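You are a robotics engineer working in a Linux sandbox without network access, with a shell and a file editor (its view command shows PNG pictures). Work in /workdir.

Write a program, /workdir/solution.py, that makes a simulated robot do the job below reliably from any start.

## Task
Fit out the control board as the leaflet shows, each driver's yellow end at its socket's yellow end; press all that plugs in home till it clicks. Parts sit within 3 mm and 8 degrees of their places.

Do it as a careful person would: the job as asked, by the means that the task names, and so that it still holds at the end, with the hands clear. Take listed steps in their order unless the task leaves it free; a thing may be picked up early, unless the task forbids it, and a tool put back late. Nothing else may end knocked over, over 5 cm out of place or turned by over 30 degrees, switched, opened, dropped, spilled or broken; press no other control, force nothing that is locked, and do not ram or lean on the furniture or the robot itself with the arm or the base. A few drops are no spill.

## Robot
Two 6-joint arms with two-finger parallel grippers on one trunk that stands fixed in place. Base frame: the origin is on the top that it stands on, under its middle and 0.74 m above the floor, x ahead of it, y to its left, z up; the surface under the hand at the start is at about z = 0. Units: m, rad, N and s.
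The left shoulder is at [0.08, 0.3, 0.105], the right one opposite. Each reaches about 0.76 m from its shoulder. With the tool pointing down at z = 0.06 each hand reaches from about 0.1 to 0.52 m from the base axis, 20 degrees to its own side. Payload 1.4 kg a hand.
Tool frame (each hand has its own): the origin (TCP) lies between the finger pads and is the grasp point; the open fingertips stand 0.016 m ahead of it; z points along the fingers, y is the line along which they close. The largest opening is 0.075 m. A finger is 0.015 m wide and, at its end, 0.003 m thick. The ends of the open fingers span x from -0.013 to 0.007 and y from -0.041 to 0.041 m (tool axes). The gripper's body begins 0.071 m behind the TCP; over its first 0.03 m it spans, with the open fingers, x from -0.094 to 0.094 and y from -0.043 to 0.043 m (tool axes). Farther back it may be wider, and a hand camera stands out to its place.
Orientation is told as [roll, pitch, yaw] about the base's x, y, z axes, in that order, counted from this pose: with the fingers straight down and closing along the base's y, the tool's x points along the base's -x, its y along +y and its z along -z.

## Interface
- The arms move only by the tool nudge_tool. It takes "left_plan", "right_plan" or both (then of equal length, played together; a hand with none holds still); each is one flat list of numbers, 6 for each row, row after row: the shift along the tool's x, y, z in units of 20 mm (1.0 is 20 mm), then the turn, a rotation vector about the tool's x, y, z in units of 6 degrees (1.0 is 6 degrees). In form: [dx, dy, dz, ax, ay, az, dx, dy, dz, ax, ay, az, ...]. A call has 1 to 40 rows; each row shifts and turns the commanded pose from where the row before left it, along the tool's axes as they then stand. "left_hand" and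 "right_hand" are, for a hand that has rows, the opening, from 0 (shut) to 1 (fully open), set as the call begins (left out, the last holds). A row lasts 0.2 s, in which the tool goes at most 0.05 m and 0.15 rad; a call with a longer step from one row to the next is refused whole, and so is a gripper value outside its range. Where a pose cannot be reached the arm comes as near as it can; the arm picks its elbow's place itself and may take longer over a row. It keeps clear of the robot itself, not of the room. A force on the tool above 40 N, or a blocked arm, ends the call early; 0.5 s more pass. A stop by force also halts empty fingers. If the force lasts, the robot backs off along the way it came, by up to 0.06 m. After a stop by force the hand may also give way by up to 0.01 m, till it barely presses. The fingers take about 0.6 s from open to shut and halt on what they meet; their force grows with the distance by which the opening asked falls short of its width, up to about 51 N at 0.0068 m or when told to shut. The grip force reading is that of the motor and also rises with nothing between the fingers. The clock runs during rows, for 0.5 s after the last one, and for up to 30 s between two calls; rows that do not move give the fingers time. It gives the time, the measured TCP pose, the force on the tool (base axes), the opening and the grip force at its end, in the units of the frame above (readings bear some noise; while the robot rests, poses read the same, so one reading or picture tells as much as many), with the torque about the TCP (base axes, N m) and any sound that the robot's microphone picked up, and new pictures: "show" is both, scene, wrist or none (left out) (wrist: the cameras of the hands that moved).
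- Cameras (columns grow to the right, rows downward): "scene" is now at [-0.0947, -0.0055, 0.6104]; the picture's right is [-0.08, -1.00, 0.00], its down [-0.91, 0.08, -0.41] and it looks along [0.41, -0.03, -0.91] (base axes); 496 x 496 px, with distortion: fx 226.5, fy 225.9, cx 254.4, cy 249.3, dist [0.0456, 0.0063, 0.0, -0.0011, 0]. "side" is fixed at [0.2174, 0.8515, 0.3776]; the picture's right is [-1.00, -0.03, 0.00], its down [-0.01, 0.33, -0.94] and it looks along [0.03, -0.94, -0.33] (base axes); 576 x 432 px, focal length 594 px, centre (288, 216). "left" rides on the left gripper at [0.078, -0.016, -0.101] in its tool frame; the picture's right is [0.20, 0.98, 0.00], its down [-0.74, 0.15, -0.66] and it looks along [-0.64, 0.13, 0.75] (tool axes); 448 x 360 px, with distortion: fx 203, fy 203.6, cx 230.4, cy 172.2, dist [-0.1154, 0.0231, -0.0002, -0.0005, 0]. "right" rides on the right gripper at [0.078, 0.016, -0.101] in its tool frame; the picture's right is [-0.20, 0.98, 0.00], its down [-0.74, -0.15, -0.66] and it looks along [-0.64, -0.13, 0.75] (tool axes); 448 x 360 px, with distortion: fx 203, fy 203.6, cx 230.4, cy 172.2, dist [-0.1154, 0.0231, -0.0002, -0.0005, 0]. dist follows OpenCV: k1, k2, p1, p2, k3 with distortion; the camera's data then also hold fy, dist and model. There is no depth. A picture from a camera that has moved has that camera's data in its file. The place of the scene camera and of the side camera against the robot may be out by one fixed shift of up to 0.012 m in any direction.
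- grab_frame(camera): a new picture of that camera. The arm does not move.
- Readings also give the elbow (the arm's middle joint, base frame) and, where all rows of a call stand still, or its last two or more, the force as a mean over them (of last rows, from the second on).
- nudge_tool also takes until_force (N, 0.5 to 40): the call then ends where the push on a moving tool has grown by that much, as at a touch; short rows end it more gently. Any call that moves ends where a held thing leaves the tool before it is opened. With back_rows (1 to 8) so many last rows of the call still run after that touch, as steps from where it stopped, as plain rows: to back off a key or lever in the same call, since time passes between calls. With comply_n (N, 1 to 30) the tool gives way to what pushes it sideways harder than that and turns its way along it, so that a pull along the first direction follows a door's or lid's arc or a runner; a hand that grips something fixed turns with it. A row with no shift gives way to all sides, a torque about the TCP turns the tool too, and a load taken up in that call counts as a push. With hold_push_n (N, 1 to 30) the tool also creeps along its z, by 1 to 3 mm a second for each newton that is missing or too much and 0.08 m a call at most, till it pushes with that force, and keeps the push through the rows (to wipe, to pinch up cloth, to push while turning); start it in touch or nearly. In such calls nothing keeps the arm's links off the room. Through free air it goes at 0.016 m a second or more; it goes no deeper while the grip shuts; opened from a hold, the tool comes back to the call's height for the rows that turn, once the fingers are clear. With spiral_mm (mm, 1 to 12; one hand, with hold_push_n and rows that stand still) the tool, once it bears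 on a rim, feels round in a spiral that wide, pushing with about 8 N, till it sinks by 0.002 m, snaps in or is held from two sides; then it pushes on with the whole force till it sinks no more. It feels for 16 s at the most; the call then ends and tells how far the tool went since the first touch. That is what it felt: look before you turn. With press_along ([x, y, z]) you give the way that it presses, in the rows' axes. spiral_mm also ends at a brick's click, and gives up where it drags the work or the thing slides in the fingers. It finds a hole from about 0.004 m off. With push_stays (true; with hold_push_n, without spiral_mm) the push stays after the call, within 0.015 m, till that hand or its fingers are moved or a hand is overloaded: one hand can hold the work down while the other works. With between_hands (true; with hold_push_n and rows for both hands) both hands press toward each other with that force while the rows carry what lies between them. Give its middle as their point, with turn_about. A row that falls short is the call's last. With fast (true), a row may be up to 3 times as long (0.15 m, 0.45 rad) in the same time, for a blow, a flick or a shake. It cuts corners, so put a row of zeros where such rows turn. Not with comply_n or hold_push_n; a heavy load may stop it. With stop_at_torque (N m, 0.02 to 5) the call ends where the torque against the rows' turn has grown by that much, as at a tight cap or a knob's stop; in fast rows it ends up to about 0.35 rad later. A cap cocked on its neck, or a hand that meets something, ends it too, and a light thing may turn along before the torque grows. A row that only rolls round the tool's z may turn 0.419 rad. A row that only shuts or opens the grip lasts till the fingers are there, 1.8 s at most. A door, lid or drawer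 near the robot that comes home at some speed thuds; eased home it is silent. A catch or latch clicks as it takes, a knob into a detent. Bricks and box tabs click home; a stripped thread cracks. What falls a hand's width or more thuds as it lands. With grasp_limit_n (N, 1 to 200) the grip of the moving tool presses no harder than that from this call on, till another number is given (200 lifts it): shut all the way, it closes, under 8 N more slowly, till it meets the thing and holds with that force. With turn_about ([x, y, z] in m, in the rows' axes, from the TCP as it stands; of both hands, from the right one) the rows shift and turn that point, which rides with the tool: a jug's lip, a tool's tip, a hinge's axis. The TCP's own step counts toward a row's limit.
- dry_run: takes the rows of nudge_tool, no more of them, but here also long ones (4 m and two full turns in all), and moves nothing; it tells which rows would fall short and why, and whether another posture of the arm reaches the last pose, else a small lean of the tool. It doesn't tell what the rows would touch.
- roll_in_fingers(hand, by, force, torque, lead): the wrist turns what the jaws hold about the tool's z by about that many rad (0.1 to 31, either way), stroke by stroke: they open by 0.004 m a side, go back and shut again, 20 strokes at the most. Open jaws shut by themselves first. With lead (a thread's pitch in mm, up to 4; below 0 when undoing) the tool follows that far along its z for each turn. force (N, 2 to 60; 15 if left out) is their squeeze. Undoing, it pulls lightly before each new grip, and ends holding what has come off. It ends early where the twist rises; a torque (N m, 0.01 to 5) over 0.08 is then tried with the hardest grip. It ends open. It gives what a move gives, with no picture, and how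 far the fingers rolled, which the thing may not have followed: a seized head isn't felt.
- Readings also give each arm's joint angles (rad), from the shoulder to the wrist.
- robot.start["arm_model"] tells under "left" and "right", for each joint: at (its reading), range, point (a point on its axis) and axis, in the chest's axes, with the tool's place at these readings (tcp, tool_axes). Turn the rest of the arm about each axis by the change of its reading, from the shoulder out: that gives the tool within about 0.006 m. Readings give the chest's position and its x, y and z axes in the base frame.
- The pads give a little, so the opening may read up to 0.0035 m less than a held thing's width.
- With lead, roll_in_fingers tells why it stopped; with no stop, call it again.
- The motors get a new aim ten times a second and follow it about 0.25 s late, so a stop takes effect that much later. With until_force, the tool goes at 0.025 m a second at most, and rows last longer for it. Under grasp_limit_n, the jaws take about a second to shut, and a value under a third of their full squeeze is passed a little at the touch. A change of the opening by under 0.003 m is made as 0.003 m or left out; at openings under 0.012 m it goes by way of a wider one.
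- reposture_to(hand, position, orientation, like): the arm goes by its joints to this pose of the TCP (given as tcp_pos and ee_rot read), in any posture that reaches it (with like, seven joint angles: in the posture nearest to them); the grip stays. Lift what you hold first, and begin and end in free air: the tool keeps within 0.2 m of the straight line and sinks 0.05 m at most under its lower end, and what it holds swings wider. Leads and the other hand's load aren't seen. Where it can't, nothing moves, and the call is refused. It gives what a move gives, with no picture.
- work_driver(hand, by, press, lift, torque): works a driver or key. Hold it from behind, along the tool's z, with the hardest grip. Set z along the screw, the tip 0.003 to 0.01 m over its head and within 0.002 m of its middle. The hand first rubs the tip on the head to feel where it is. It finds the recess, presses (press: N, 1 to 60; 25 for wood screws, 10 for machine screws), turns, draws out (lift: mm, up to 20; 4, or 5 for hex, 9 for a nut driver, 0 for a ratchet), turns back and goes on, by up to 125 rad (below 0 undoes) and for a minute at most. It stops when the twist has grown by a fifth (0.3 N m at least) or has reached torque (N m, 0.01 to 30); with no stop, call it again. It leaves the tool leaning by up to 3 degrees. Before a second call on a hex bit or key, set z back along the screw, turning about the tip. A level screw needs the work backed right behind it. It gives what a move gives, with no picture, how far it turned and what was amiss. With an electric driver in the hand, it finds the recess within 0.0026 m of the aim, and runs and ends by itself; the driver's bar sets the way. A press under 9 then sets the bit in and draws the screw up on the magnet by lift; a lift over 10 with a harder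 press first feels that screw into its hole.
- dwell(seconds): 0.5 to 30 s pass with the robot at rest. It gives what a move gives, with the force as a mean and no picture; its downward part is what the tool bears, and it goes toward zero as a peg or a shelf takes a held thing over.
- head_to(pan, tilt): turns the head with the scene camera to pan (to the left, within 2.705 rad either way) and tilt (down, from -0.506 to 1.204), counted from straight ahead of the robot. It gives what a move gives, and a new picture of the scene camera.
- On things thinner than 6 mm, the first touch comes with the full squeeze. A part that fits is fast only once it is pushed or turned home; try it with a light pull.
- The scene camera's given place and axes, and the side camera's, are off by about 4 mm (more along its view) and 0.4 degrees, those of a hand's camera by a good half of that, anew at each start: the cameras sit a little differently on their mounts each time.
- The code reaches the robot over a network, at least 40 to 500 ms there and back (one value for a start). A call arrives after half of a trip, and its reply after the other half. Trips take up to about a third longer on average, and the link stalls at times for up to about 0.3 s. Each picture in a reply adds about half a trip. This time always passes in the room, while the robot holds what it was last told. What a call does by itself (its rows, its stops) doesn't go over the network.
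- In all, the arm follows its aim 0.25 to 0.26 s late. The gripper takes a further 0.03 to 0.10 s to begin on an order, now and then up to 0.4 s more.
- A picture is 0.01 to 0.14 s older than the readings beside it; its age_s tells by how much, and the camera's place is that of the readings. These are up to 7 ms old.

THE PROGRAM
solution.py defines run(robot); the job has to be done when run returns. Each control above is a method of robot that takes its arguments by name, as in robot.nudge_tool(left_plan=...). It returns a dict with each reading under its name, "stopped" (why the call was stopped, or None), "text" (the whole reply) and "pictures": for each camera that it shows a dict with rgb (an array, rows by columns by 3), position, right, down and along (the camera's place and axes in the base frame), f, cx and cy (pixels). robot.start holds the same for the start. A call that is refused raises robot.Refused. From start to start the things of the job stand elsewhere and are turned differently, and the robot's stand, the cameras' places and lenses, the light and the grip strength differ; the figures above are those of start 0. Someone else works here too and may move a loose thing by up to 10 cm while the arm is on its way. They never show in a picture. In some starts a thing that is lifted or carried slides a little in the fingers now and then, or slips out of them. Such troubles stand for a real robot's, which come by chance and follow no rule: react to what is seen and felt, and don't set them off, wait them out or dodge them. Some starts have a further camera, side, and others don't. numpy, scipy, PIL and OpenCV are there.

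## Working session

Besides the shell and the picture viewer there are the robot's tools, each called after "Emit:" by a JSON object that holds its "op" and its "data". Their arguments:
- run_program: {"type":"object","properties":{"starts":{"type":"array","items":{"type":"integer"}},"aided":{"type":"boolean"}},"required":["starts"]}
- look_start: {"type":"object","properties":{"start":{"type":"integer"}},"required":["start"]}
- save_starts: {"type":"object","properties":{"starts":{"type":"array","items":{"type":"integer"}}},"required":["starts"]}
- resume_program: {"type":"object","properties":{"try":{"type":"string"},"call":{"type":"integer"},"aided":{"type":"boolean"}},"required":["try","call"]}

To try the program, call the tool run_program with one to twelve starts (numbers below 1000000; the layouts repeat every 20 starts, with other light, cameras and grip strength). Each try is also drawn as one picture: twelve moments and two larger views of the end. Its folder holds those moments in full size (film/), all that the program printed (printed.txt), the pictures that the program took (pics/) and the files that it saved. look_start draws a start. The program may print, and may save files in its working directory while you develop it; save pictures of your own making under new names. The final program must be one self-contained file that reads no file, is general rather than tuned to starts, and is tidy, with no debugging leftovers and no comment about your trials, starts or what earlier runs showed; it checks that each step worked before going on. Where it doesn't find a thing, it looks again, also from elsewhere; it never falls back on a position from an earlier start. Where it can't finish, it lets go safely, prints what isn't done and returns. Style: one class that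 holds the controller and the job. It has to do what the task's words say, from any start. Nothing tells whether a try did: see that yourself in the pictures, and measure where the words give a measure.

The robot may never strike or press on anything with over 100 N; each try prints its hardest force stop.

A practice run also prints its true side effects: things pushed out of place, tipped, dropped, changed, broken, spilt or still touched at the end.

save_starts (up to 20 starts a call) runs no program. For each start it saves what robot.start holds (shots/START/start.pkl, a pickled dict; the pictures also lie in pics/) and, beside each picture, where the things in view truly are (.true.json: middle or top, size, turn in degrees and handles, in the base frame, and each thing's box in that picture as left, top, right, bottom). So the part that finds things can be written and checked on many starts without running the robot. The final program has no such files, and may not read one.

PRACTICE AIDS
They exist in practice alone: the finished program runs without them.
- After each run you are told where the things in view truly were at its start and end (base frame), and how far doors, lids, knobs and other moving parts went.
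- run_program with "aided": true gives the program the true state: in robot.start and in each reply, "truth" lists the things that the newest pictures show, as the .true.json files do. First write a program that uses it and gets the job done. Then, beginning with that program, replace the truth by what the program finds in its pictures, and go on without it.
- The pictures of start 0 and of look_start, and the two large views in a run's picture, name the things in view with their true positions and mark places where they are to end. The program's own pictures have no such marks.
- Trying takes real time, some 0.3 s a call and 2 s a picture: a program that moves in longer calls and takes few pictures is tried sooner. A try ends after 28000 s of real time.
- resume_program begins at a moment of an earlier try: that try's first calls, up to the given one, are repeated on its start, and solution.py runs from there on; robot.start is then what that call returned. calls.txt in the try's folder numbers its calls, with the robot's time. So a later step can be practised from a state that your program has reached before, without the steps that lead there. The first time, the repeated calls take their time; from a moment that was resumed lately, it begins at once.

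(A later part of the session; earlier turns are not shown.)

```bash
cd /workdir; cat src/f_motion.py src/e_filter.py
```

```text
from e_filter import *

JOINT_WEIGHTS = np.array([1, 1, 1, 0.7, 0.7, 0.45])
REST = np.array([0.35, -0.6, 1.75, 1.3, 0, 0])
STILL = [0.0] * 6


class Job(Job):
    # ------------------------------------------------------------ moving

    def held(self, hand):
        return next((t for t in self.things if t.holder == hand), None)

    def walls(self, hand=None, without=()):
        """All that a hand must keep clear of; with no hand, the same without the arms."""
        shapes = [(TABLE, np.eye(4)), (STAND, np.eye(4))] + self.fences
        shapes += self.arm_shapes(OTHER[hand]) if hand else []
        shapes += [(t.shape, self.where(t)) for t in self.things
                   if t.X is not None and t not in without and t.holder not in set(HANDS) - {OTHER.get(hand)}]
        return joined([walls_of(*shape) for shape in shapes])

    def room(self, hand, q, walls, opening=None, load=True, beyond=0.03):
        """How far an arm, its hand and its load stay off the walls at these joint readings."""
        frames, balls, part = self.links(hand, q), self.balls[hand], self.held(hand)
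        points, radii = balls.points + balls.sides * (self.opening[hand] if opening is None else opening), balls.radii
        if load and part:
            points, radii = np.r_[points, carry(part.X, part.shape.skin)], np.pad(radii, (0, len(part.shape.skin)))
        room = clearance(walls, carry(frames[..., -1, :, :], points), radii, beyond)
        for link, heights, radius in ARM_BALLS:
            centres = carry(frames[..., link, :, :], np.outer(heights, Z_AXIS))
            room = np.minimum(room, clearance(walls, centres, radius, beyond))
        camera = carry(inv(frames[..., 1, :, :]) @ frames[..., -1, :, :], self.mounts[hand][:3, 3])
        return np.minimum(room, norm(camera - np.clip(camera, 0, UPPER_ARM * Z_AXIS)) - 0.07)

    def nudge(self, hand, rows=STILL, opening=None, **options):
        if opening is not None:
            options[hand + '_hand'] = float(np.clip(opening / FULL_OPENING, 0, 1))
        try:
            self.note(self.robot.nudge_tool(**{hand + '_plan': np.ravel(rows).tolist()}, **options))
        except self.robot.Refused as refusal:
            raise Setback(f'a move was refused: {refusal}')
        for part in filter(None, map(self.held, HANDS)):
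            if self.opening[part.holder] < 0.0003:
                part.X = part.holder = None
                raise Setback(f'the {part.name} has slipped out of the fingers')
        return self.reply

    def follow(self, hand, q, **options):
        """Moves along joint readings that begin with the present ones; tells why it stopped early, if it did."""
        rows = rows_for(tool_at(hand, q))
        for first in range(0, len(rows), 40):
            stopped = self.nudge(hand, rows[first:first + 40], **options)['stopped']
            if stopped:
                return stopped
        return None

    def leg(self, hand, start, end, step=0.04, turn=0.14):
        """Joint readings on the straight way between two postures, near enough to each other to be rows."""
        rows = rows_for(tool_at(hand, np.linspace(start, end, 11)))
        count = 10 * max(norm(rows[:, :3]).max() * 0.02 / step, norm(rows[:, 3:]).max() * np.radians(6) / turn)
        return np.linspace(start, end, int(count) + 2)

    def route(self, hand, goal, margin=0.022):
        """Postures that lead to the goal clear of everything, found on a lazily checked random roadmap."""
        walls, ends = self.walls(hand), np.array([self.q[hand], goal])
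        end_room, end_tools = self.room(hand, ends, walls), self.links(hand, ends)[:, -1]

        def clear(q):
            corners = carry(self.links(hand, q)[:, -1], [TIP, (0.09, 0, -0.1), (-0.09, 0, -0.1)])
            away = norm(corners[:, None] - carry(end_tools, [TIP, (0.09, 0, -0.1), (-0.09, 0, -0.1)])).max(-1)
            return self.room(hand, q, walls) > np.minimum(margin, (end_room - 0.002 + 0.15 * away).min(1))

        if clear(self.leg(hand, *ends, 0.012, 0.07)).all():
            return ends
        backed = [shifted(M, way * far) for M in end_tools for far in (0.03, 0.07)
                  for way in (Z_AXIS, -M[:3, 2], unit(Z_AXIS - M[:3, 2] + 1e-3))]
        backed, reach = self.joints(hand, np.array(backed))
        for spread in (0.35, 0.7):
            nodes = ends[0] + self.rng.random((120, 1)) * (ends[1] - ends[0]) + spread * self.rng.normal(size=(120, 6))
            nodes = np.r_[backed[reach > 0.03], np.clip(nodes, JOINT_LOW + 0.1, JOINT_HIGH - 0.1)]
            nodes = np.r_[ends, nodes[clear(nodes)][:60]]
            cost, checked = norm((nodes[:, None] - nodes) * JOINT_WEIGHTS) + 0.1, set()
            for _ in range(150):
                way = cheapest_way(cost)
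                if way is None:
                    break
                for a, b in sorted(set(zip(way, way[1:])) - checked):
                    if not clear(self.leg(hand, nodes[a], nodes[b], 0.012, 0.07)).all():
                        cost[a, b] = cost[b, a] = np.inf
                        break
                    checked.add((a, b))
                else:
                    return nodes[way]
        return None

    def travel(self, hand, goal, postures=None):
        """Goes to a posture by a clear way."""
        for _ in range(2):
            postures = self.route(hand, goal) if postures is None else postures
            if postures is None:
                raise Setback(f'the {hand} hand finds no clear way')
            path = np.concatenate([self.leg(hand, a, b) for a, b in zip(postures, postures[1:])])
            stopped, postures = self.follow(hand, path), None
            if stopped:
                raise Setback(f'the {hand} hand was stopped: {stopped}')
            if norm(rows_for(tool_at(hand, np.array([self.q[hand], goal])))[0]) < 1:
                return
        raise Setback(f'the {hand} hand falls short of its goal')

    def rest(self, hand):
        goal = REST * [SIDE[hand], 1, 1, 1, 1, 1]
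        if norm(self.q[hand] - goal) > 0.2:
            self.travel(hand, goal)

    def slide(self, hand, M, step=0.015, **options):
        """Moves the tool straight to a pose."""
        q, _ = self.joints(hand, straight(self.tool(hand), M, step))
        return self.follow(hand, q, **options)

    def ease(self, hand):
        """Takes the push off a hand."""
        if hand in self.aims:
            self.follow(hand, self.leg(hand, self.aims.pop(hand), self.q[hand], 0.02, 0.08))

    def settle(self, hand, M, within=0.0005, tries=4):
        """Moves the tool straight to a pose and makes up for what its soft joints leave; tells how far off it ends."""
        miss, owed = gap(M, self.tool(hand), M[:3, 3]), np.zeros(6)
        for k in range(tries):
            if norm(miss[:3]) + 0.02 * norm(miss[3:]) < within:
                break
            stopped = self.slide(hand, M)
            if stopped:
                raise Setback(f'the {hand} hand was stopped: {stopped}')
            miss = gap(M, self.tool(hand), M[:3, 3])
            owed = miss + owed * (miss[:3] @ owed[:3] > 0)
            if 0.0035 < norm(miss[:3]) < 0.7 * norm(owed[:3]) > 0.007:  # Something holds it off.
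                self.aims[hand] = self.joints(hand, twist(owed, M[:3, 3]) @ self.tool(hand))[0]
                self.ease(hand)
                self.log('blocked', hand, owed * 1e3)
                break
        self.log('settle', hand, k, miss * 1e3)
        return norm(miss[:3])

    def back_off(self, hand):
        """Takes the push off a hand and draws it away from what it is close to."""
        self.ease(hand)
        M, part, walls = self.tool(hand), self.held(hand), self.walls(hand)
        if self.room(hand, self.q[hand], walls) < 0.01:
            ways = unit([Z_AXIS, -M[:3, 2], Z_AXIS - 0.99 * M[:3, 2], self.where(part)[:3, 2] if part else Z_AXIS])
            paths = shifted(M, ways[:, None] * np.linspace(0.003, 0.03, 8)[:, None])
            q, reach = self.joints(hand, paths)
            self.slide(hand, paths[np.argmax(self.room(hand, q, walls).sum(1) - (reach.min(1) < 0)), -1])

    def showing(self, hand, q, part):
        """The share of a part that a hand's camera would see from a posture."""
        view, lens = Record(name=hand, q={**self.q, hand: q}, opening=self.opening), self.lens[hand]
        X = inv(self.camera(view)) @ self.where(part)
        window = window_of(lens, carry(X, part.shape.verts), 1)
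        seen, whole = ((render(lens, window, part.shape, X, others)[0] > 1).sum() for others in (self.others(view, part), ()))
        return seen / (whole + 1)

    def viewpoint(self, hand, spot, near, far, cost, target=None, top=-0.6, count=4000):
        """Goes to a posture whose camera sees the spot; cost rates the directions and distances it is seen from."""
        side, distance = unit(self.rng.normal(size=(count, 3))), self.rng.uniform(near, far, count)
        ray = np.c_[self.rng.uniform(-0.5, 0.5, count), self.rng.uniform(top, -0.25, count), np.ones(count)]
        R = facing(-side) @ spin(Z_AXIS, self.rng.uniform(-np.pi, np.pi, count)) @ np.swapaxes(facing(ray), 1, 2)
        q, reach = self.joints(hand, pose(R, spot + side * distance[:, None]) @ inv(self.mount(hand, self.state)))
        total = cost(side, distance) + 0.25 * norm((q - self.q[hand]) * JOINT_WEIGHTS)
        order = [k for k in np.argsort(total) if reach[k] > 0.08 and np.isfinite(total[k])]
        walls, screens = self.walls(hand), self.walls(hand, [target])
        for first in range(0, len(order), 25):
            some = np.array(order[first:first + 25])
            sight = spot + side[some, None] * np.geomspace(0.01 if target else 0.18 * distance[some], distance[some], 24).T[..., None]
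            free = some[(self.room(hand, q[some], walls) > 0.02) & (clearance(screens, sight) > 0.002)]
            for k in [k for k in free[:8] if not target or self.showing(hand, q[k], target) > 0.35][:2]:
                postures = self.route(hand, q[k])
                if postures is not None:
                    self.travel(hand, q[k], postures)
                    return side[k]
        raise Setback(f'the {hand} camera cannot see the spot')
from d_vision import *


# ---------------------------------------------------------------- the controller and the job

# Errors of an arm in the filter's state: joint offsets, their drift with posture, sag per N m, camera mount, base.
OFFSET, DRIFT, SAG, MOUNT, BASE = (np.arange(k, min(k + 6, 27)) for k in range(0, 27, 6))
DRIFT_SIZE = 0.0025
ARM_ERRORS = np.r_[np.radians([0.8, 0.7, 0.9, 4, 2.2, 3.2]), [DRIFT_SIZE] * 6, np.array([1, 1, 1.5, 3, 5, 5]) * 1e-3,
                   [0.0028] * 3, [0.003] * 3, [0.0025] * 3]
USUAL_SAG = np.array([0, 0.5, 1.5, 3.5, 2, 0]) * 1e-3
FIRST = {'left': 0, 'right': 27, 'scene': 54, 'things': 60}
ON_TABLE = scatter([0.01, 0.01, 1e-4], [5e-4, 5e-4, 0.05])


def arm_scatter(hand):
    """Covariance of an arm's errors: whatever its joints' offsets are, its readings are nearly right at home."""
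    home = joints_for(hand, pose(DOWN, [0.4, 0.3 * SIDE[hand], 0.12]))[0]
    mix = np.diag(ARM_ERRORS)
    mix[BASE, :6] = (tool_at(hand, home) - tool_at(hand, home + mix[:6, :6] / 100))[:, :3, 3].T * 100
    return mix @ mix.T


class Setback(Exception):
    """A step did not work; the caller may try it again."""


class Job:
    """Holds what is known about the robot and the table, moves the arms and fits the parts."""

    def setup(self, robot):
        self.robot = robot
        self.rng = np.random.default_rng(0)
        self.lenses, self.lens, self.gains, self.things, self.shunned = {}, {}, {}, [], []
        self.state = np.zeros(FIRST['things'])
        self.cov = np.diag(np.r_[np.zeros(FIRST['scene']), [0.008] * 3, [0.007] * 3] ** 2)
        for hand in HANDS:
            cells = slice(FIRST[hand], FIRST[hand] + len(ARM_ERRORS))
            self.cov[cells, cells] = arm_scatter(hand)
        self.mounts = {h: inv(tool_reading(robot.start, h)) @ camera_reading(robot.start['pictures'][h]) for h in HANDS}
        self.q, self.opening, self.aims, self.fences, self.hints, self.clicks = {}, {}, {}, [], [], 0
        self.balls = {hand: hand_balls(hand, (0.006, 0.014, 0.035)) for hand in HANDS}
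        self.close_balls = {hand: hand_balls(hand, (0.004, 0.016, 0.05)) for hand in HANDS}
        self.note(robot.start)
        self.board, self.leaflet = self.add('control board', board_shape()), self.add('leaflet', leaflet_shape())
        self.trays = {hand: self.add('parts board', parts_board_shape(hand)) for hand in HANDS}
        self.steps = leaflet_steps()
        self.parts = [self.add(step.shape.kind, step.shape) for step in self.steps]

    # ------------------------------------------------------------ the filter

    def add(self, name, shape, **more):
        thing = Record(name=name, shape=shape, X=None, holder=None, cells=np.arange(6) + len(self.state), **more)
        self.state, self.cov = np.pad(self.state, (0, 6)), np.pad(self.cov, (0, 6))
        self.things.append(thing)
        return thing

    def place(self, thing, X, cov, holder=None):
        """Starts the estimate of a thing anew, in the frame of the table or of the hand or board that holds it."""
        thing.X, thing.holder = X, holder
        self.cov[thing.cells], self.cov[:, thing.cells] = 0, 0
        self.loosen(thing, cov)

    def loosen(self, thing, cov):
        self.cov[np.ix_(thing.cells, thing.cells)] += cov

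    def note(self, reply):
        """Takes in the readings of a reply."""
        self.reply = reply
        self.clicks += any(sound in str(reply.get('heard')) for sound in ('snap', 'click'))
        for hand in HANDS:
            q = joints_for(hand, tool_reading(reply, hand))[0]
            moved = norm(q - self.q.get(hand, q))
            if moved > 0.002:
                kept, cells = 0.96 * np.exp(-moved / 0.8), FIRST[hand] + DRIFT
                self.state[cells] *= kept
                self.cov[cells] *= kept
                self.cov[:, cells] *= kept
                self.cov[cells, cells] += (1 - kept ** 2) * DRIFT_SIZE ** 2
            self.q[hand], self.opening[hand] = q, reply[hand + '_gripper_width']

    def joint_errors(self, hand, q, state):
        e = state[..., FIRST[hand]:]
        return e[..., OFFSET] + e[..., DRIFT] + (e[..., SAG] + USUAL_SAG) * gravity_torques(hand, q)

    def links(self, hand, q, state=None):
        """Where the links and the tool truly are at these joint readings."""
        state = self.state if state is None else state
        return shifted(link_frames(hand, q + self.joint_errors(hand, q, state)), state[..., None, FIRST[hand] + BASE])

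    def tool(self, hand, state=None):
        return self.links(hand, self.q[hand], state)[..., -1, :, :]

    def joints(self, hand, M):
        """The joint readings at which the tool truly is at these poses, and their room to the limits."""
        true, room = joints_for(hand, shifted(M, -self.state[FIRST[hand] + BASE]))
        q = true - self.joint_errors(hand, true - self.joint_errors(hand, true, self.state), self.state)
        return q, np.minimum(room, joint_room(q))

    def mount(self, hand, state):
        return twist(state[..., FIRST[hand] + MOUNT], self.mounts[hand][:3, 3]) @ self.mounts[hand]

    def camera(self, view, state=None):
        """The frame in which a measurement is made: that of a picture's camera, or the control board's for a touch."""
        state = self.state if state is None else state
        if view is self.board:
            return self.where(self.board, state)
        if view.name == 'scene':
            return twist(state[..., FIRST['scene']:FIRST['things']], view.given[:3, 3]) @ view.given
        return self.links(view.name, view.q[view.name], state)[..., -1, :, :] @ self.mount(view.name, state)

    def where(self, thing, state=None):
        """A thing's pose in the base frame."""
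        X = thing.X
        if state is not None and len(thing.cells):
            X = twist(state[..., thing.cells], carry(X, thing.shape.middle)) @ X
        if thing.holder is None:
            return X
        return (self.tool(thing.holder, state) if thing.holder in HANDS else self.where(self.board, state)) @ X

    def middle(self, thing):
        return carry(self.where(thing), thing.shape.middle)

    def belief(self, thing, view, state=None, pivot=None):
        """A thing's pose as a camera should see it, how that depends on the state, and how sure it is."""
        state = self.state if state is None else state
        cells = np.unique(np.r_[:FIRST['things'], self.board.cells, thing.cells])
        states = np.tile(state, (len(cells) + 1, 1))
        states[np.arange(len(cells)) + 1, cells] += 1e-4
        X = inv(self.camera(view, states)) @ self.where(thing, states)
        pivot = carry(X[0], thing.shape.middle) if pivot is None else pivot
        J = np.zeros((6, len(state)))
        J[:, cells] = gap(X[1:], X[0], pivot).T / 1e-4
        return Record(X=X[0], pivot=pivot, J=J, cov=J @ self.cov @ J.T + 1e-10 * np.eye(6))

    def fuse(self, thing, view, fit, pivot):
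        """Updates the whole state with the fit of one thing in one picture."""
        state = self.state
        for _ in range(3):
            belief = self.belief(thing, view, state, pivot)
            miss = gap(fit.X, belief.X, pivot) + belief.J @ (state - self.state)
            gain = self.cov @ belief.J.T @ np.linalg.inv(np.eye(6) + fit.info @ belief.cov)
            state = self.state + gain @ (fit.pull + fit.info @ miss)
        self.cov -= gain @ fit.info @ belief.J @ self.cov
        self.state, self.cov = state, (self.cov + self.cov.T) / 2
        for other in self.things:
            if other.X is not None:
                other.X = twist(state[other.cells], carry(other.X, other.shape.middle)) @ other.X
            state[other.cells] = 0

    # ------------------------------------------------------------ pictures

    def view_of(self, name, picture):
        """A picture at full and at half size."""
        views, rgb = [], picture['rgb'].astype(F32) * self.gains.get(name, F32(1))
        for k in (1, 2):
            optics = (picture['f'] / k, picture.get('fy', picture['f']) / k, (picture['cx'] + 0.5) / k - 0.5,
                      (picture['cy'] + 0.5) / k - 0.5, tuple(picture.get('dist', [0] * 5)), rgb.shape[1::-1])
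            if optics not in self.lenses:
                self.lenses[optics] = lens_of(*optics)
            views.append(Record(name=name, rgb=rgb, lens=self.lenses[optics], blur=0.65 if k == 1 else 0.4,
                                given=camera_reading(picture), q=dict(self.q), opening=dict(self.opening),
                                open=np.ones(rgb.shape[:2], F32)))
            rgb = halved(rgb)
        views[0].half, self.lens[name] = views[1], views[0].lens
        return views[0]

    def balance(self, name, picture):
        """Sets a camera's colour gains so that the wood in its picture has its usual colour."""
        view = self.masked(self.view_of(name, picture))
        px, shown = plan_pixels(view, self.camera(view), 0)
        near = (shown > 0.99)[60:-60, 35:190]
        rgb = cv2.remap(view.rgb, px, None, cv2.INTER_LINEAR)[60:-60, 35:190][near]
        wood = rgb[(rgb[:, 0] > 1.05 * rgb[:, 1]) & (rgb[:, 1] > 1.1 * rgb[:, 2]) & (rgb[:, 0] > 70)]
        self.gains[name] = (np.array(PAINT['wood']) / np.median(wood, 0)).astype(F32)

    def masked(self, view, thing=None, things=None):
        """The view with what the robot and known things cover marked as not open."""
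        others = self.others(view, thing, things)
        keys, _ = render(view.half.lens, np.array([(0, 0), view.half.lens.size]), BACKDROP, np.eye(4), others)
        covered = cv2.dilate((keys == 1).astype(np.uint8), np.ones((3, 3), np.uint8))
        view.open = 1 - cv2.resize(covered.astype(F32), view.lens.size)
        return view

    def arm_shapes(self, hand, view=None):
        """An arm and its hand as they stand now, or as they stood for a picture."""
        frames = self.links(hand, (view or self).q[hand])
        return list(zip(ARM_SHAPES, frames)) + [(hand_shape(hand, (view or self).opening[hand]), frames[-1])]

    def others(self, view, thing=None, things=None):
        """What may hide a thing in a picture, in the camera's frame."""
        shapes = [(t.shape, shifted(self.where(t), -0.003 * Z_AXIS * (t in self.trays.values())))
                  for t in (self.things if things is None else things) if t is not thing and t.X is not None]
        shapes += self.arm_shapes('left', view) + self.arm_shapes('right', view)
        into = inv(self.camera(view))
        return [(shape, into @ X) for shape, X in shapes]

    def sight_fingers(self, view):
        """Learns how the camera sits on its hand from the fingers in its picture."""
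        hand = view.name
        fingers = Record(shape=hand_shape(hand, self.opening[hand]), X=np.eye(4), holder=hand, cells=np.arange(0))
        belief = self.belief(fingers, view)
        fit = align(view.half, fingers.shape, belief.X, [], belief, [(4, 10), (2, 8), (0.8, 4)])
        fit = fit and align(view, fingers.shape, fit.X, [], belief, [(0, 6)])
        if fit:
            self.fuse(fingers, view, fit, belief.pivot)

    def sight_large(self, thing, view):
        """Measures the control board or a parts board in a picture; tells whether it is there, or None if little shows."""
        belief, others, shape = self.belief(thing, view), self.others(view, thing), thing.shape
        px, J = flow(view.lens, carry(belief.X, shape.marks), belief.pivot)
        shown = in_picture(view.lens, px, 5) & (carry(belief.X, shape.marks)[:, 2] > 0.03)
        if shown.sum() < 3:
            return None
        doubt = np.sqrt(np.einsum('nij,jk,nik->n', J, belief.cov, J)[shown].max())
        X = belief.X
        if doubt > 3:
            X = lock(view.half, shape, X, others, belief.cov, belief.pivot, int(min(doubt + 3, 26)))[0]
        X, agree, tried = lock(view, shape, X, others, belief.cov + scatter(0.001, 0.005), belief.pivot, 8)
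        seen = agree >= min(5, 1 + len(shape.marks) // 4, 3 if doubt < 4 and 2 * agree >= tried else 5)
        glimpsed = thing is self.board and 2 < tried <= 8 and doubt < 6
        if seen or glimpsed:
            fit = align(view, shape, X, others, belief, [(0, 4)]) if seen else align(view, shape, belief.X, others, belief, [(1, 5), (0, 5)])
        if not (seen or glimpsed) or not fit:
            if thing is self.board: self.log('large-no', thing.name, view.name, 'doubt', doubt, 'agree', agree, tried)
            return False if tried > 8 else None
        miss = gap(fit.X, belief.X, belief.pivot)
        surprise = miss @ np.linalg.solve(belief.cov, miss)
        self.log('large', thing.name, view.name, 'doubt', doubt, 'agree', agree, tried, 'cost', fit.cost, 'miss', miss * 1e3, 'chi', surprise)
        if not seen and (fit.cost > 1.25 or surprise > 8):
            return False
        self.loosen(thing, ON_TABLE / 10 * (surprise > 15))
        self.fuse(thing, view, fit, belief.pivot)
        return seen or None

    def log(self, *words):
        print(*[np.round(w, 2) if isinstance(w, (float, np.ndarray, np.floating)) else w for w in words], flush=True)
```

```bash
cd /workdir; cat src/g_survey.py src/h_parts.py
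```

```text
from f_motion import *

GROUNDS = [PAINT[name] for name in ('wood', 'grain', 'ply', 'paper')]
PLAN_X, PLAN_Y = np.meshgrid(*map(np.arange, PLAN_LOW, PLAN_HIGH, [PLAN_CELL] * 2))


class Job(Job):
    # ------------------------------------------------------------ looking round

    def snap(self, name):
        """A new picture from a camera at rest."""
        if name == 'scene':
            return self.view_of(name, self.robot.grab_frame(camera=name)['pictures'][name])
        return self.view_of(name, self.nudge(name, show='wrist')['pictures'][name])

    def plan(self, views, height, paints, grounds=GROUNDS):
        return plan_of([(view, self.camera(view)) for view in views], height, paints, grounds)

    def find_board(self, view):
        """Searches a whole picture for the control board; tells whether it was found."""
        paints, before = ['pcb', 'black', 'yellow', 'case'], (self.board.X, self.cov.copy())
        plan = self.plan([self.masked(view, things=[self.leaflet])], 0.046, paints)
        for _, X in plan_search(plan, self.board.shape, paints, np.arange(60) * np.pi / 30)[:4]:
            self.place(self.board, X, ON_TABLE)
            if self.sight_large(self.board, view):
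                return True
        self.board.X, self.cov = before
        return False

    def sight_board(self, view):
        """Measures the control board in a picture; if it has been moved, it is searched for and the step is given up."""
        seen = self.sight_large(self.board, view)
        if seen is False:
            before, scene = carry(self.board.X, self.board.shape.marks), view if view.name == 'scene' else self.snap('scene')
            if not self.sight_large(self.board, scene) and (self.find_board(scene) or self.find_board(view)):
                if norm(carry(self.board.X, self.board.shape.marks) - before).max() > 0.004:
                    self.trying = None
                    raise Setback('the control board has been moved')
        return seen

    def find_leaflet(self, view):
        plan = np.clip(3 * self.plan([self.masked(view, self.leaflet)], 0, ['paper'], GROUNDS[:3]), -1, 1)
        plan[PLAN_X < self.board.X[0, 3] + 0.06] = 0
        found = plan_search(np.concatenate([plan, -plan], -1), LEAFLET_FOOT, ['paper', 'wood'], np.radians(np.arange(-20, 21, 2)))
        self.place(self.leaflet, shifted(found[0][1], -0.008 * X_AXIS), 0)

    def from_above(self, hand, spot):
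        """A picture of a spot on the table from well above."""
        self.viewpoint(hand, np.array([*spot, 0.035]), 0.22, 0.32, lambda side, far: 4 * (1 - side[:, 2]) + 3 * far)
        return self.snap(hand)

    def overview(self, hand):
        """Pictures that cover a hand's side of the table; the arm is calibrated on the control board meanwhile."""
        views = [self.from_above(hand, self.board.X[:2, 3])]
        self.sight_board(views[0])
        for x, out in ((0.2, 0.17), (0.42, 0.2), (0.42, 0.38), (0.22, 0.38)):
            views.append(self.from_above(hand, self.rng.normal((x, self.board.X[1, 3] + SIDE[hand] * out), 0.01)))
            self.sight_large(self.board, views[-1])
        return [self.masked(view, things=[self.board, self.leaflet]) for view in views]

    def find_tray(self, hand, views):
        """Finds a parts board by its pink holders."""
        tray = self.trays[hand]
        plan = self.plan(views, 0.018, ['pink', 'ply'], [PAINT[name] for name in ('wood', 'grain', 'paper', 'orange', 'scarlet')])
        plan[..., 0] = 4 * np.maximum(plan[..., 0] - np.maximum(plan[..., 1], 0), -0.2)
        plan[..., 1] = 0.3 * np.clip(plan[..., 1], -0.3, 0.3)
        plan[SIDE[hand] * (PLAN_Y - self.board.X[1, 3]) < 0] = 0
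        found = plan_search(plan, tray.shape, ['pink', 'ply'], np.radians(np.arange(-120, -59, 2)))
        if tray.X is not None and norm(carry(found[0][1], tray.shape.marks) - carry(tray.X, tray.shape.marks)).max() > 0.025:
            self.forget_loose()
        self.place(tray, found[0][1], ON_TABLE)

    def forget_loose(self):
        for part in self.parts:
            if part.holder is None:
                part.X = None

    def fence_in(self, tall, spots=()):
        """Keeps the arms over the table, above a height while it is unknown what stands there, and off some spots."""
        y = self.board.X[1, 3] / MM
        walls = [block((-300, 900), (y - 900, y - 640), (0, 900)), block((-300, 900), (y + 640, y + 900), (0, 900))]
        walls += [block(span(spot[0] / MM, 28), span(spot[1] / MM, 28), (0, 45)) for spot in spots]
        self.fences = [(solid(walls + [block((130, 800), (-900, 900), (-10, tall / MM))]), np.eye(4))]

    def first_look(self):
        """Sets the cameras' colours and finds the control board and the leaflet; tells whether it could."""
        for name in ('scene', *HANDS):
            self.balance(name, self.robot.start['pictures'][name])
        scene = self.view_of('scene', self.robot.start['pictures']['scene'])
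        for pan, tilt in ((0, 1.0), (0.3, 1.1), (-0.3, 1.1), (0, 1.15)):
            if self.find_board(scene):
                self.find_leaflet(scene)
                return True
            scene = self.view_of('scene', self.robot.head_to(pan=pan, tilt=tilt)['pictures']['scene'])
        return False

    def survey(self):
        """Pictures of the whole table, in which the parts boards are found."""
        self.fence_in(0.065)
        for hand in HANDS:
            self.rest(hand)
        sweep = [self.masked(self.snap('scene'), things=[self.board, self.leaflet])]
        for hand in HANDS:
            views = self.overview(hand)
            mean = dict(self.reply['pictures'][hand], rgb=np.mean([view.rgb for view in views], 0) / self.gains[hand])
            self.sight_fingers(self.view_of(hand, mean))
            self.find_tray(hand, views + sweep[:1])
            for view in views:
                self.sight_large(self.trays[hand], view)
            sweep += views
            self.rest(hand)
        self.fence_in(0)
        return sweep
from g_survey import *

SIGNS = dict(blue=1, red=1, scarlet=1, green=1, orange=1, purple=1, yellow=1, black=0.5, ivory=0.25)
QUARTER_TURNS = turn_of((spin(Z_AXIS, np.arange(4)[:, None] * np.pi / 2) @ facing(np.r_[np.eye(3), -np.eye(3)])).reshape(-1, 3, 3))
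BEDS = [PAINT[name] for name in ('wood', 'grain', 'ply', 'pink')]
BOARD_BEDS = BEDS + [PAINT[name] for name in ('pcb', 'terminal', 'black', 'case', 'yellow', 'cream', 'steel')]


def lying(shape, X):
    """How like a pose is to one in which the shape usually lies, from 0 to 1."""
    return max(0, (shape.ups @ X[2, :3]).max()) ** 20


def alike(a, b):
    return a.shape is b.shape and any(norm(turn_of((inv(a.X) @ b.X @ twin)[:3, :3])) < 0.5 for twin in a.shape.twins)


def distinct(ideas):
    """The best idea of each sort, the best first."""
    ideas = sorted(ideas, key=lambda idea: -idea.value)
    return [idea for k, idea in enumerate(ideas) if not any(alike(idea, better) for better in ideas[:k])]


class Job(Job):
    # ------------------------------------------------------------ finding the parts

    def aboard(self, spot):
        """Whether a spot lies over the control board."""
        return bool((abs(carry(inv(self.board.X), spot)[:2]) < (0.125, 0.085)).all())

    def known(self, aboard):
        """The things whose place is known, but for those on which parts are looked for."""
        return [t for t in self.things if t.X is not None and t not in [*self.trays.values()] + [self.board] * aboard]

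    def marked(self, view, aboard):
        """The view with the signs of unknown parts on the table, or on the control board."""
        signs = np.clip(evidence(view.rgb, list(SIGNS), BOARD_BEDS if aboard else BEDS) - 0.5, 0, 1)
        view.signs = (signs * np.array([*SIGNS.values()], F32)).max(-1) * self.masked(view, things=self.known(aboard)).open
        return view

    def shot(self, view, spot, thing=None, radius=0.028):
        into = inv(self.camera(view))
        return Record(view=view, into=into, others=self.others(view, thing), grain=carry(into, spot)[2] / view.lens.f / MM,
                      grounds=[*grounds_round(view, carry(into, spot), radius), PAINT['pink']])

    def centred(self, views, spot):
        """The middle of what all pictures show near a spot."""
        steps = np.arange(-0.03, 0.031, 0.003)
        grid = np.stack(np.meshgrid(spot[0] + steps, spot[1] + steps, steps + 0.031 + 0.04 * self.aboard(spot)), -1).reshape(21, -1, 3)
        mass = 1
        for view in views:
            px = pixels(view.lens, carry(inv(self.camera(view)), grid)).astype(F32)
            mass = mass * (0.02 + cv2.remap(blur(np.minimum(view.signs, 0.7), 1), px, None, cv2.INTER_LINEAR))
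        for _ in range(6):
            weight = mass * np.exp(-(norm(grid - spot) / 0.02) ** 2)
            spot = np.tensordot(weight, grid) / weight.sum()
        return spot

    def worth(self, shots, shape, poses, reach=0):
        """The evidence for a shape in mm2 a picture, and the poses shifted to where it is best."""
        total, moved = 0, []
        for shot, X in zip(shots, poses):
            Y, value, _ = merit(shot.view, shape, shot.into @ X, shot.others, shot.grounds, reach)
            total += value * shot.grain ** 2
            moved.append(inv(shot.into) @ Y)
        return total / len(shots), moved

    def placed(self, shots, shape, X):
        """An idea of what lies where: a turned shape, shifted onto the pictures."""
        value, poses = self.worth(shots, shape, [X] * len(shots), 5)
        middles = carry(np.array(poses), shape.middle)
        rays = unit(middles - [inv(shot.into)[:3, 3] for shot in shots])
        across = 1.02 * np.eye(3) - rays[:, :, None] * rays[:, None]
        middle = np.linalg.solve(across.sum(0), np.einsum('nij,nj->i', across, middles))
        return Record(value=value * len(shots) + 150 * lying(shape, X), shape=shape, X=shifted(poses[0], middle - middles[0]))

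    def refined(self, shots, idea, softs=(1.2,) * 4 + (0.5,) * 3 + (0,) * 4, flat=False):
        """An idea fitted closely, and rated by its colours, its edges and how flat it lies."""
        shape, X, edges = idea.shape, idea.X, 0
        if flat:
            up = X[:3, :3] @ shape.ups[np.argmax(shape.ups @ X[2, :3])]
            X = twist(np.r_[0, 0, 0, np.cross(up, Z_AXIS)], carry(X, shape.middle)) @ X
        X, poses, cov = align_all(shots, shape, X, softs, 0.002 if flat else 0.4)
        for shot, Y in zip(shots, poses):
            middle = carry(shot.into @ Y, shape.middle)
            fit = compare(shot.view, shape, shot.into @ Y, shot.others, middle, 0)
            edges += fit.edges * shot.grain if fit else 0
        colour = self.worth(shots, shape, poses)[0]
        return Record(value=colour * len(shots) + 0.4 * edges + 150 * lying(shape, X), shape=shape, X=X, colour=colour, edges=edges)

    def recognise(self, views, spot, shapes):
        """What lies at the spot, and by how much that idea beats any other."""
        spot = self.centred(views, spot)
        shots = [self.shot(view, spot) for view in views]
        ideas = [self.placed(shots, shape, inv(shot.into) @ X) for shape in shapes for shot in shots[-2:]
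                 for X in guesses(shot.view, shape, carry(shot.into, spot), shot.grounds, shot.into[:3, 2], 3)]
        ideas = distinct([self.refined(shots, idea) for idea in distinct(ideas)[:5]])
        best = ideas[0]
        turned = [self.placed(shots, shape, best.X @ twist(np.r_[0, 0, 0, turn], shape.core))
                  for shape in shapes if shape.kind == best.shape.kind for turn in QUARTER_TURNS]
        ideas = distinct(ideas + [self.refined(shots, idea) for idea in distinct(turned)[:7] if not alike(idea, best)])
        ideas = distinct(ideas + [self.refined(shots, ideas[0], [0.5] * 3 + [0] * 7, flat) for flat in (False, True)])
        ideas[0].lead = ideas[0].value - max([0] + [idea.value for idea in ideas[1:]])
        ideas[0].ideas = ideas
        return ideas[0]

    def floors(self, *more):
        return joined([walls_of(TABLE, np.eye(4))] + [walls_of(t.shape, t.X) for t in (*self.trays.values(), *more)])

    def lay(self, part, X):
        """Takes a part to lie at a pose, at the height at which it rests on what is under it."""
        shape, lifts = part.shape, np.arange(-0.003, 0.007, 0.00025)
        if shape.kind == 'stick' and X[2, 1] < 0:
            X = X @ HALF_TURN
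        middle, points = carry(X, shape.middle), carry(X, shape.skin[(shape.skin[:, 2] >= 0) | (X[2, 2] < 0.9)])
        points = middle + (points - middle) * (1 if shape.kind == 'bridge' else [0.7, 0.7, 1])
        clear = clearance(self.floors(self.board), points + lifts[:, None, None] * Z_AXIS) > -0.0001
        rests = clear[-1] and not clear[0]
        self.place(part, shifted(X, rests * lifts[clear.argmax()] * Z_AXIS),
                   scatter([0.002, 0.002, 0.0007 if rests else 0.002], np.array([0.04, 0.04, 0.06]) * min(1, 0.04 / shape.radius)))

    def forget(self, part):
        """Gives up the estimate of a part; the search for it will begin where it was."""
        self.hints.append(self.middle(part))
        part.X = part.holder = None

    def find_bridge(self, bridge, views):
        """Finds the bridge, however it lies, in pictures from above."""
        shape, paints = bridge.shape, ['grey', 'black']
        plan = self.plan(views, 0.033, paints, BEDS) * self.area()[..., None]
        found = [plan_search(plan, shape, paints, np.arange(45) * np.pi / 22.5, spin(X_AXIS, roll))[0][1]
                 for roll in np.arange(5) * np.pi / 4]
        spot = np.median(carry(np.array(found), shape.middle), 0)
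        shots = [Record(view=view, into=inv(self.camera(view)), others=self.others(view, bridge), grounds=BEDS, grain=1)
                 for view in views]
        shots = sorted(shots, key=lambda shot: -self.worth([shot], shape, found[:1], 10)[0])[:3]
        ideas = [self.refined(shots, self.placed(shots, shape, shifted(X, 0.004 * Z_AXIS)), [3] * 5 + [1.5] * 5 + [0.5] * 5)
                 for X in found]
        best = max(ideas, key=lambda idea: idea.value)
        self.log('bridge', [int(i.value) for i in ideas], best.X[:3, 3], best.X[2, :3])
        if best.value > 1000:
            self.lay(bridge, best.X)

    def area(self):
        """The cells of the plan where parts may lie."""
        return (PLAN_X > 0.125) & (PLAN_X < 0.6) & (abs(PLAN_Y - self.board.X[1, 3]) < 0.56)

    def blobs(self, views, aboard):
        """Spots on the table, or on the control board, where the pictures show something unknown; the clearest first."""
        maps, strength, height = [self.marked(view, aboard).signs for view in views], 0, 0
        for level in (0.047, 0.057, 0.07) if aboard else (0.005, 0.015, 0.025, 0.04):
            total, weight = 0, 0.5
            for view, signs in zip(views, maps):
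                px, shown = plan_pixels(view, self.camera(view), level)
                total, weight = total + cv2.remap(signs, px, None, cv2.INTER_LINEAR) * shown, weight + shown
            mean = blur((total / weight).astype(F32), 1.3) * self.area()
            height, strength = np.where(mean > strength, level, height), np.maximum(mean, strength)
        peaks = np.flatnonzero((strength == cv2.dilate(strength, np.ones((9, 9), np.uint8))) & (strength > 0.05))
        peaks = peaks[np.argsort(-strength.flat[peaks])]
        spots = np.c_[PLAN_X.flat[peaks], PLAN_Y.flat[peaks], height.flat[peaks]]
        return [spot for spot in spots if self.aboard(spot) == aboard and self.vacant(spot)]

    def vacant(self, spot):
        """Whether a spot lies clear of all that is known."""
        known = joined([walls_of(t.shape, self.where(t)) for t in self.known(self.aboard(spot))])
        return clearance(known, spot + np.outer([0, 0.008], Z_AXIS)) > 0.008

    def identify(self, spot):
        """Looks at a spot from several sides till it is clear which of the missing parts lies there, and how."""
        hand, aboard, views, sides, idea = HANDS[int(spot[1] < 0)], self.aboard(spot), [], [], None
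        missing = {id(part.shape): part for part in self.parts if part.X is None and part.shape.kind != 'bridge'}

        def cost(side, far):
            if not sides:
                return 1.5 * (1 - side[:, 2]) + 8 * far
            total = 3 * np.maximum((side @ np.array(sides).T).max(1) - 0.55, 0) + 4 * np.maximum(0.5 - side[:, 2], 0) + 8 * far
            return total - (abs(side @ idea.X[:3, 0]) if idea else 0)

        self.rest(OTHER[hand])
        for _ in range(4):
            sides.append(self.viewpoint(hand, spot, 0.11, 0.19, cost))
            views.append(self.snap(hand))
            for thing in (self.board, self.trays[hand]):
                self.sight_large(thing, views[-1])
            view = self.marked(views[-1], aboard)
            seen = carry(inv(self.camera(view)), spot)
            near = crop(view.signs, window_of(view.lens, seen[None], 0.022 * view.lens.f / seen[2]))
            if near.sum() * (seen[2] / view.lens.f / MM) ** 2 < 25:
                return
            if len(views) > 1:
                idea = self.recognise(views, spot, [part.shape for part in missing.values()])
                self.log('idea', spot * 1e3, len(views), idea.shape.kind, idea.shape.colour, int(idea.value), int(idea.lead), idea.X[2, :3])
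                if idea.value < 90 * len(views):
                    return
                spot = carry(idea.X, idea.shape.middle)
                if idea.lead > 120 and idea.value > 200 * len(views):
                    break
        if idea.value > 120 * len(views):
            self.lay(missing[id(idea.shape)], idea.X)

    def examine(self, spots):
        """Identifies what lies at these spots, as long as parts are missing."""
        while spots and any(part.X is None for part in self.parts[:-1]):
            spot = spots.pop(0)
            self.fence_in(0, [other for other in spots[:12] if norm(other - spot) > 0.03])
            with suppress(Setback):
                self.identify(spot)
            spots = [other for other in spots if self.vacant(other)]
        self.fence_in(0)

    def find_parts(self, shape):
        """Looks for the parts whose place is not known, till one more of this shape is found."""
        def missing():
            return sum(part.X is None and part.shape is shape for part in self.parts)

        before, hints, self.hints = missing(), self.hints, []
        self.examine([spot for spot in hints if spot[2] < 0.04 + 0.05 * self.aboard(spot)])
        if missing() < before:
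            return
        views, bridge = self.survey(), self.parts[-1]
        if bridge.X is None:
            self.find_bridge(bridge, views)
        self.examine(self.blobs(views, False)[:24])
        if missing() >= before:
            self.examine(self.blobs(views, True)[:4])
        if missing() >= before:
            self.forget_loose()
            raise Setback(f'the {shape.colour} {shape.kind} is not found')
```

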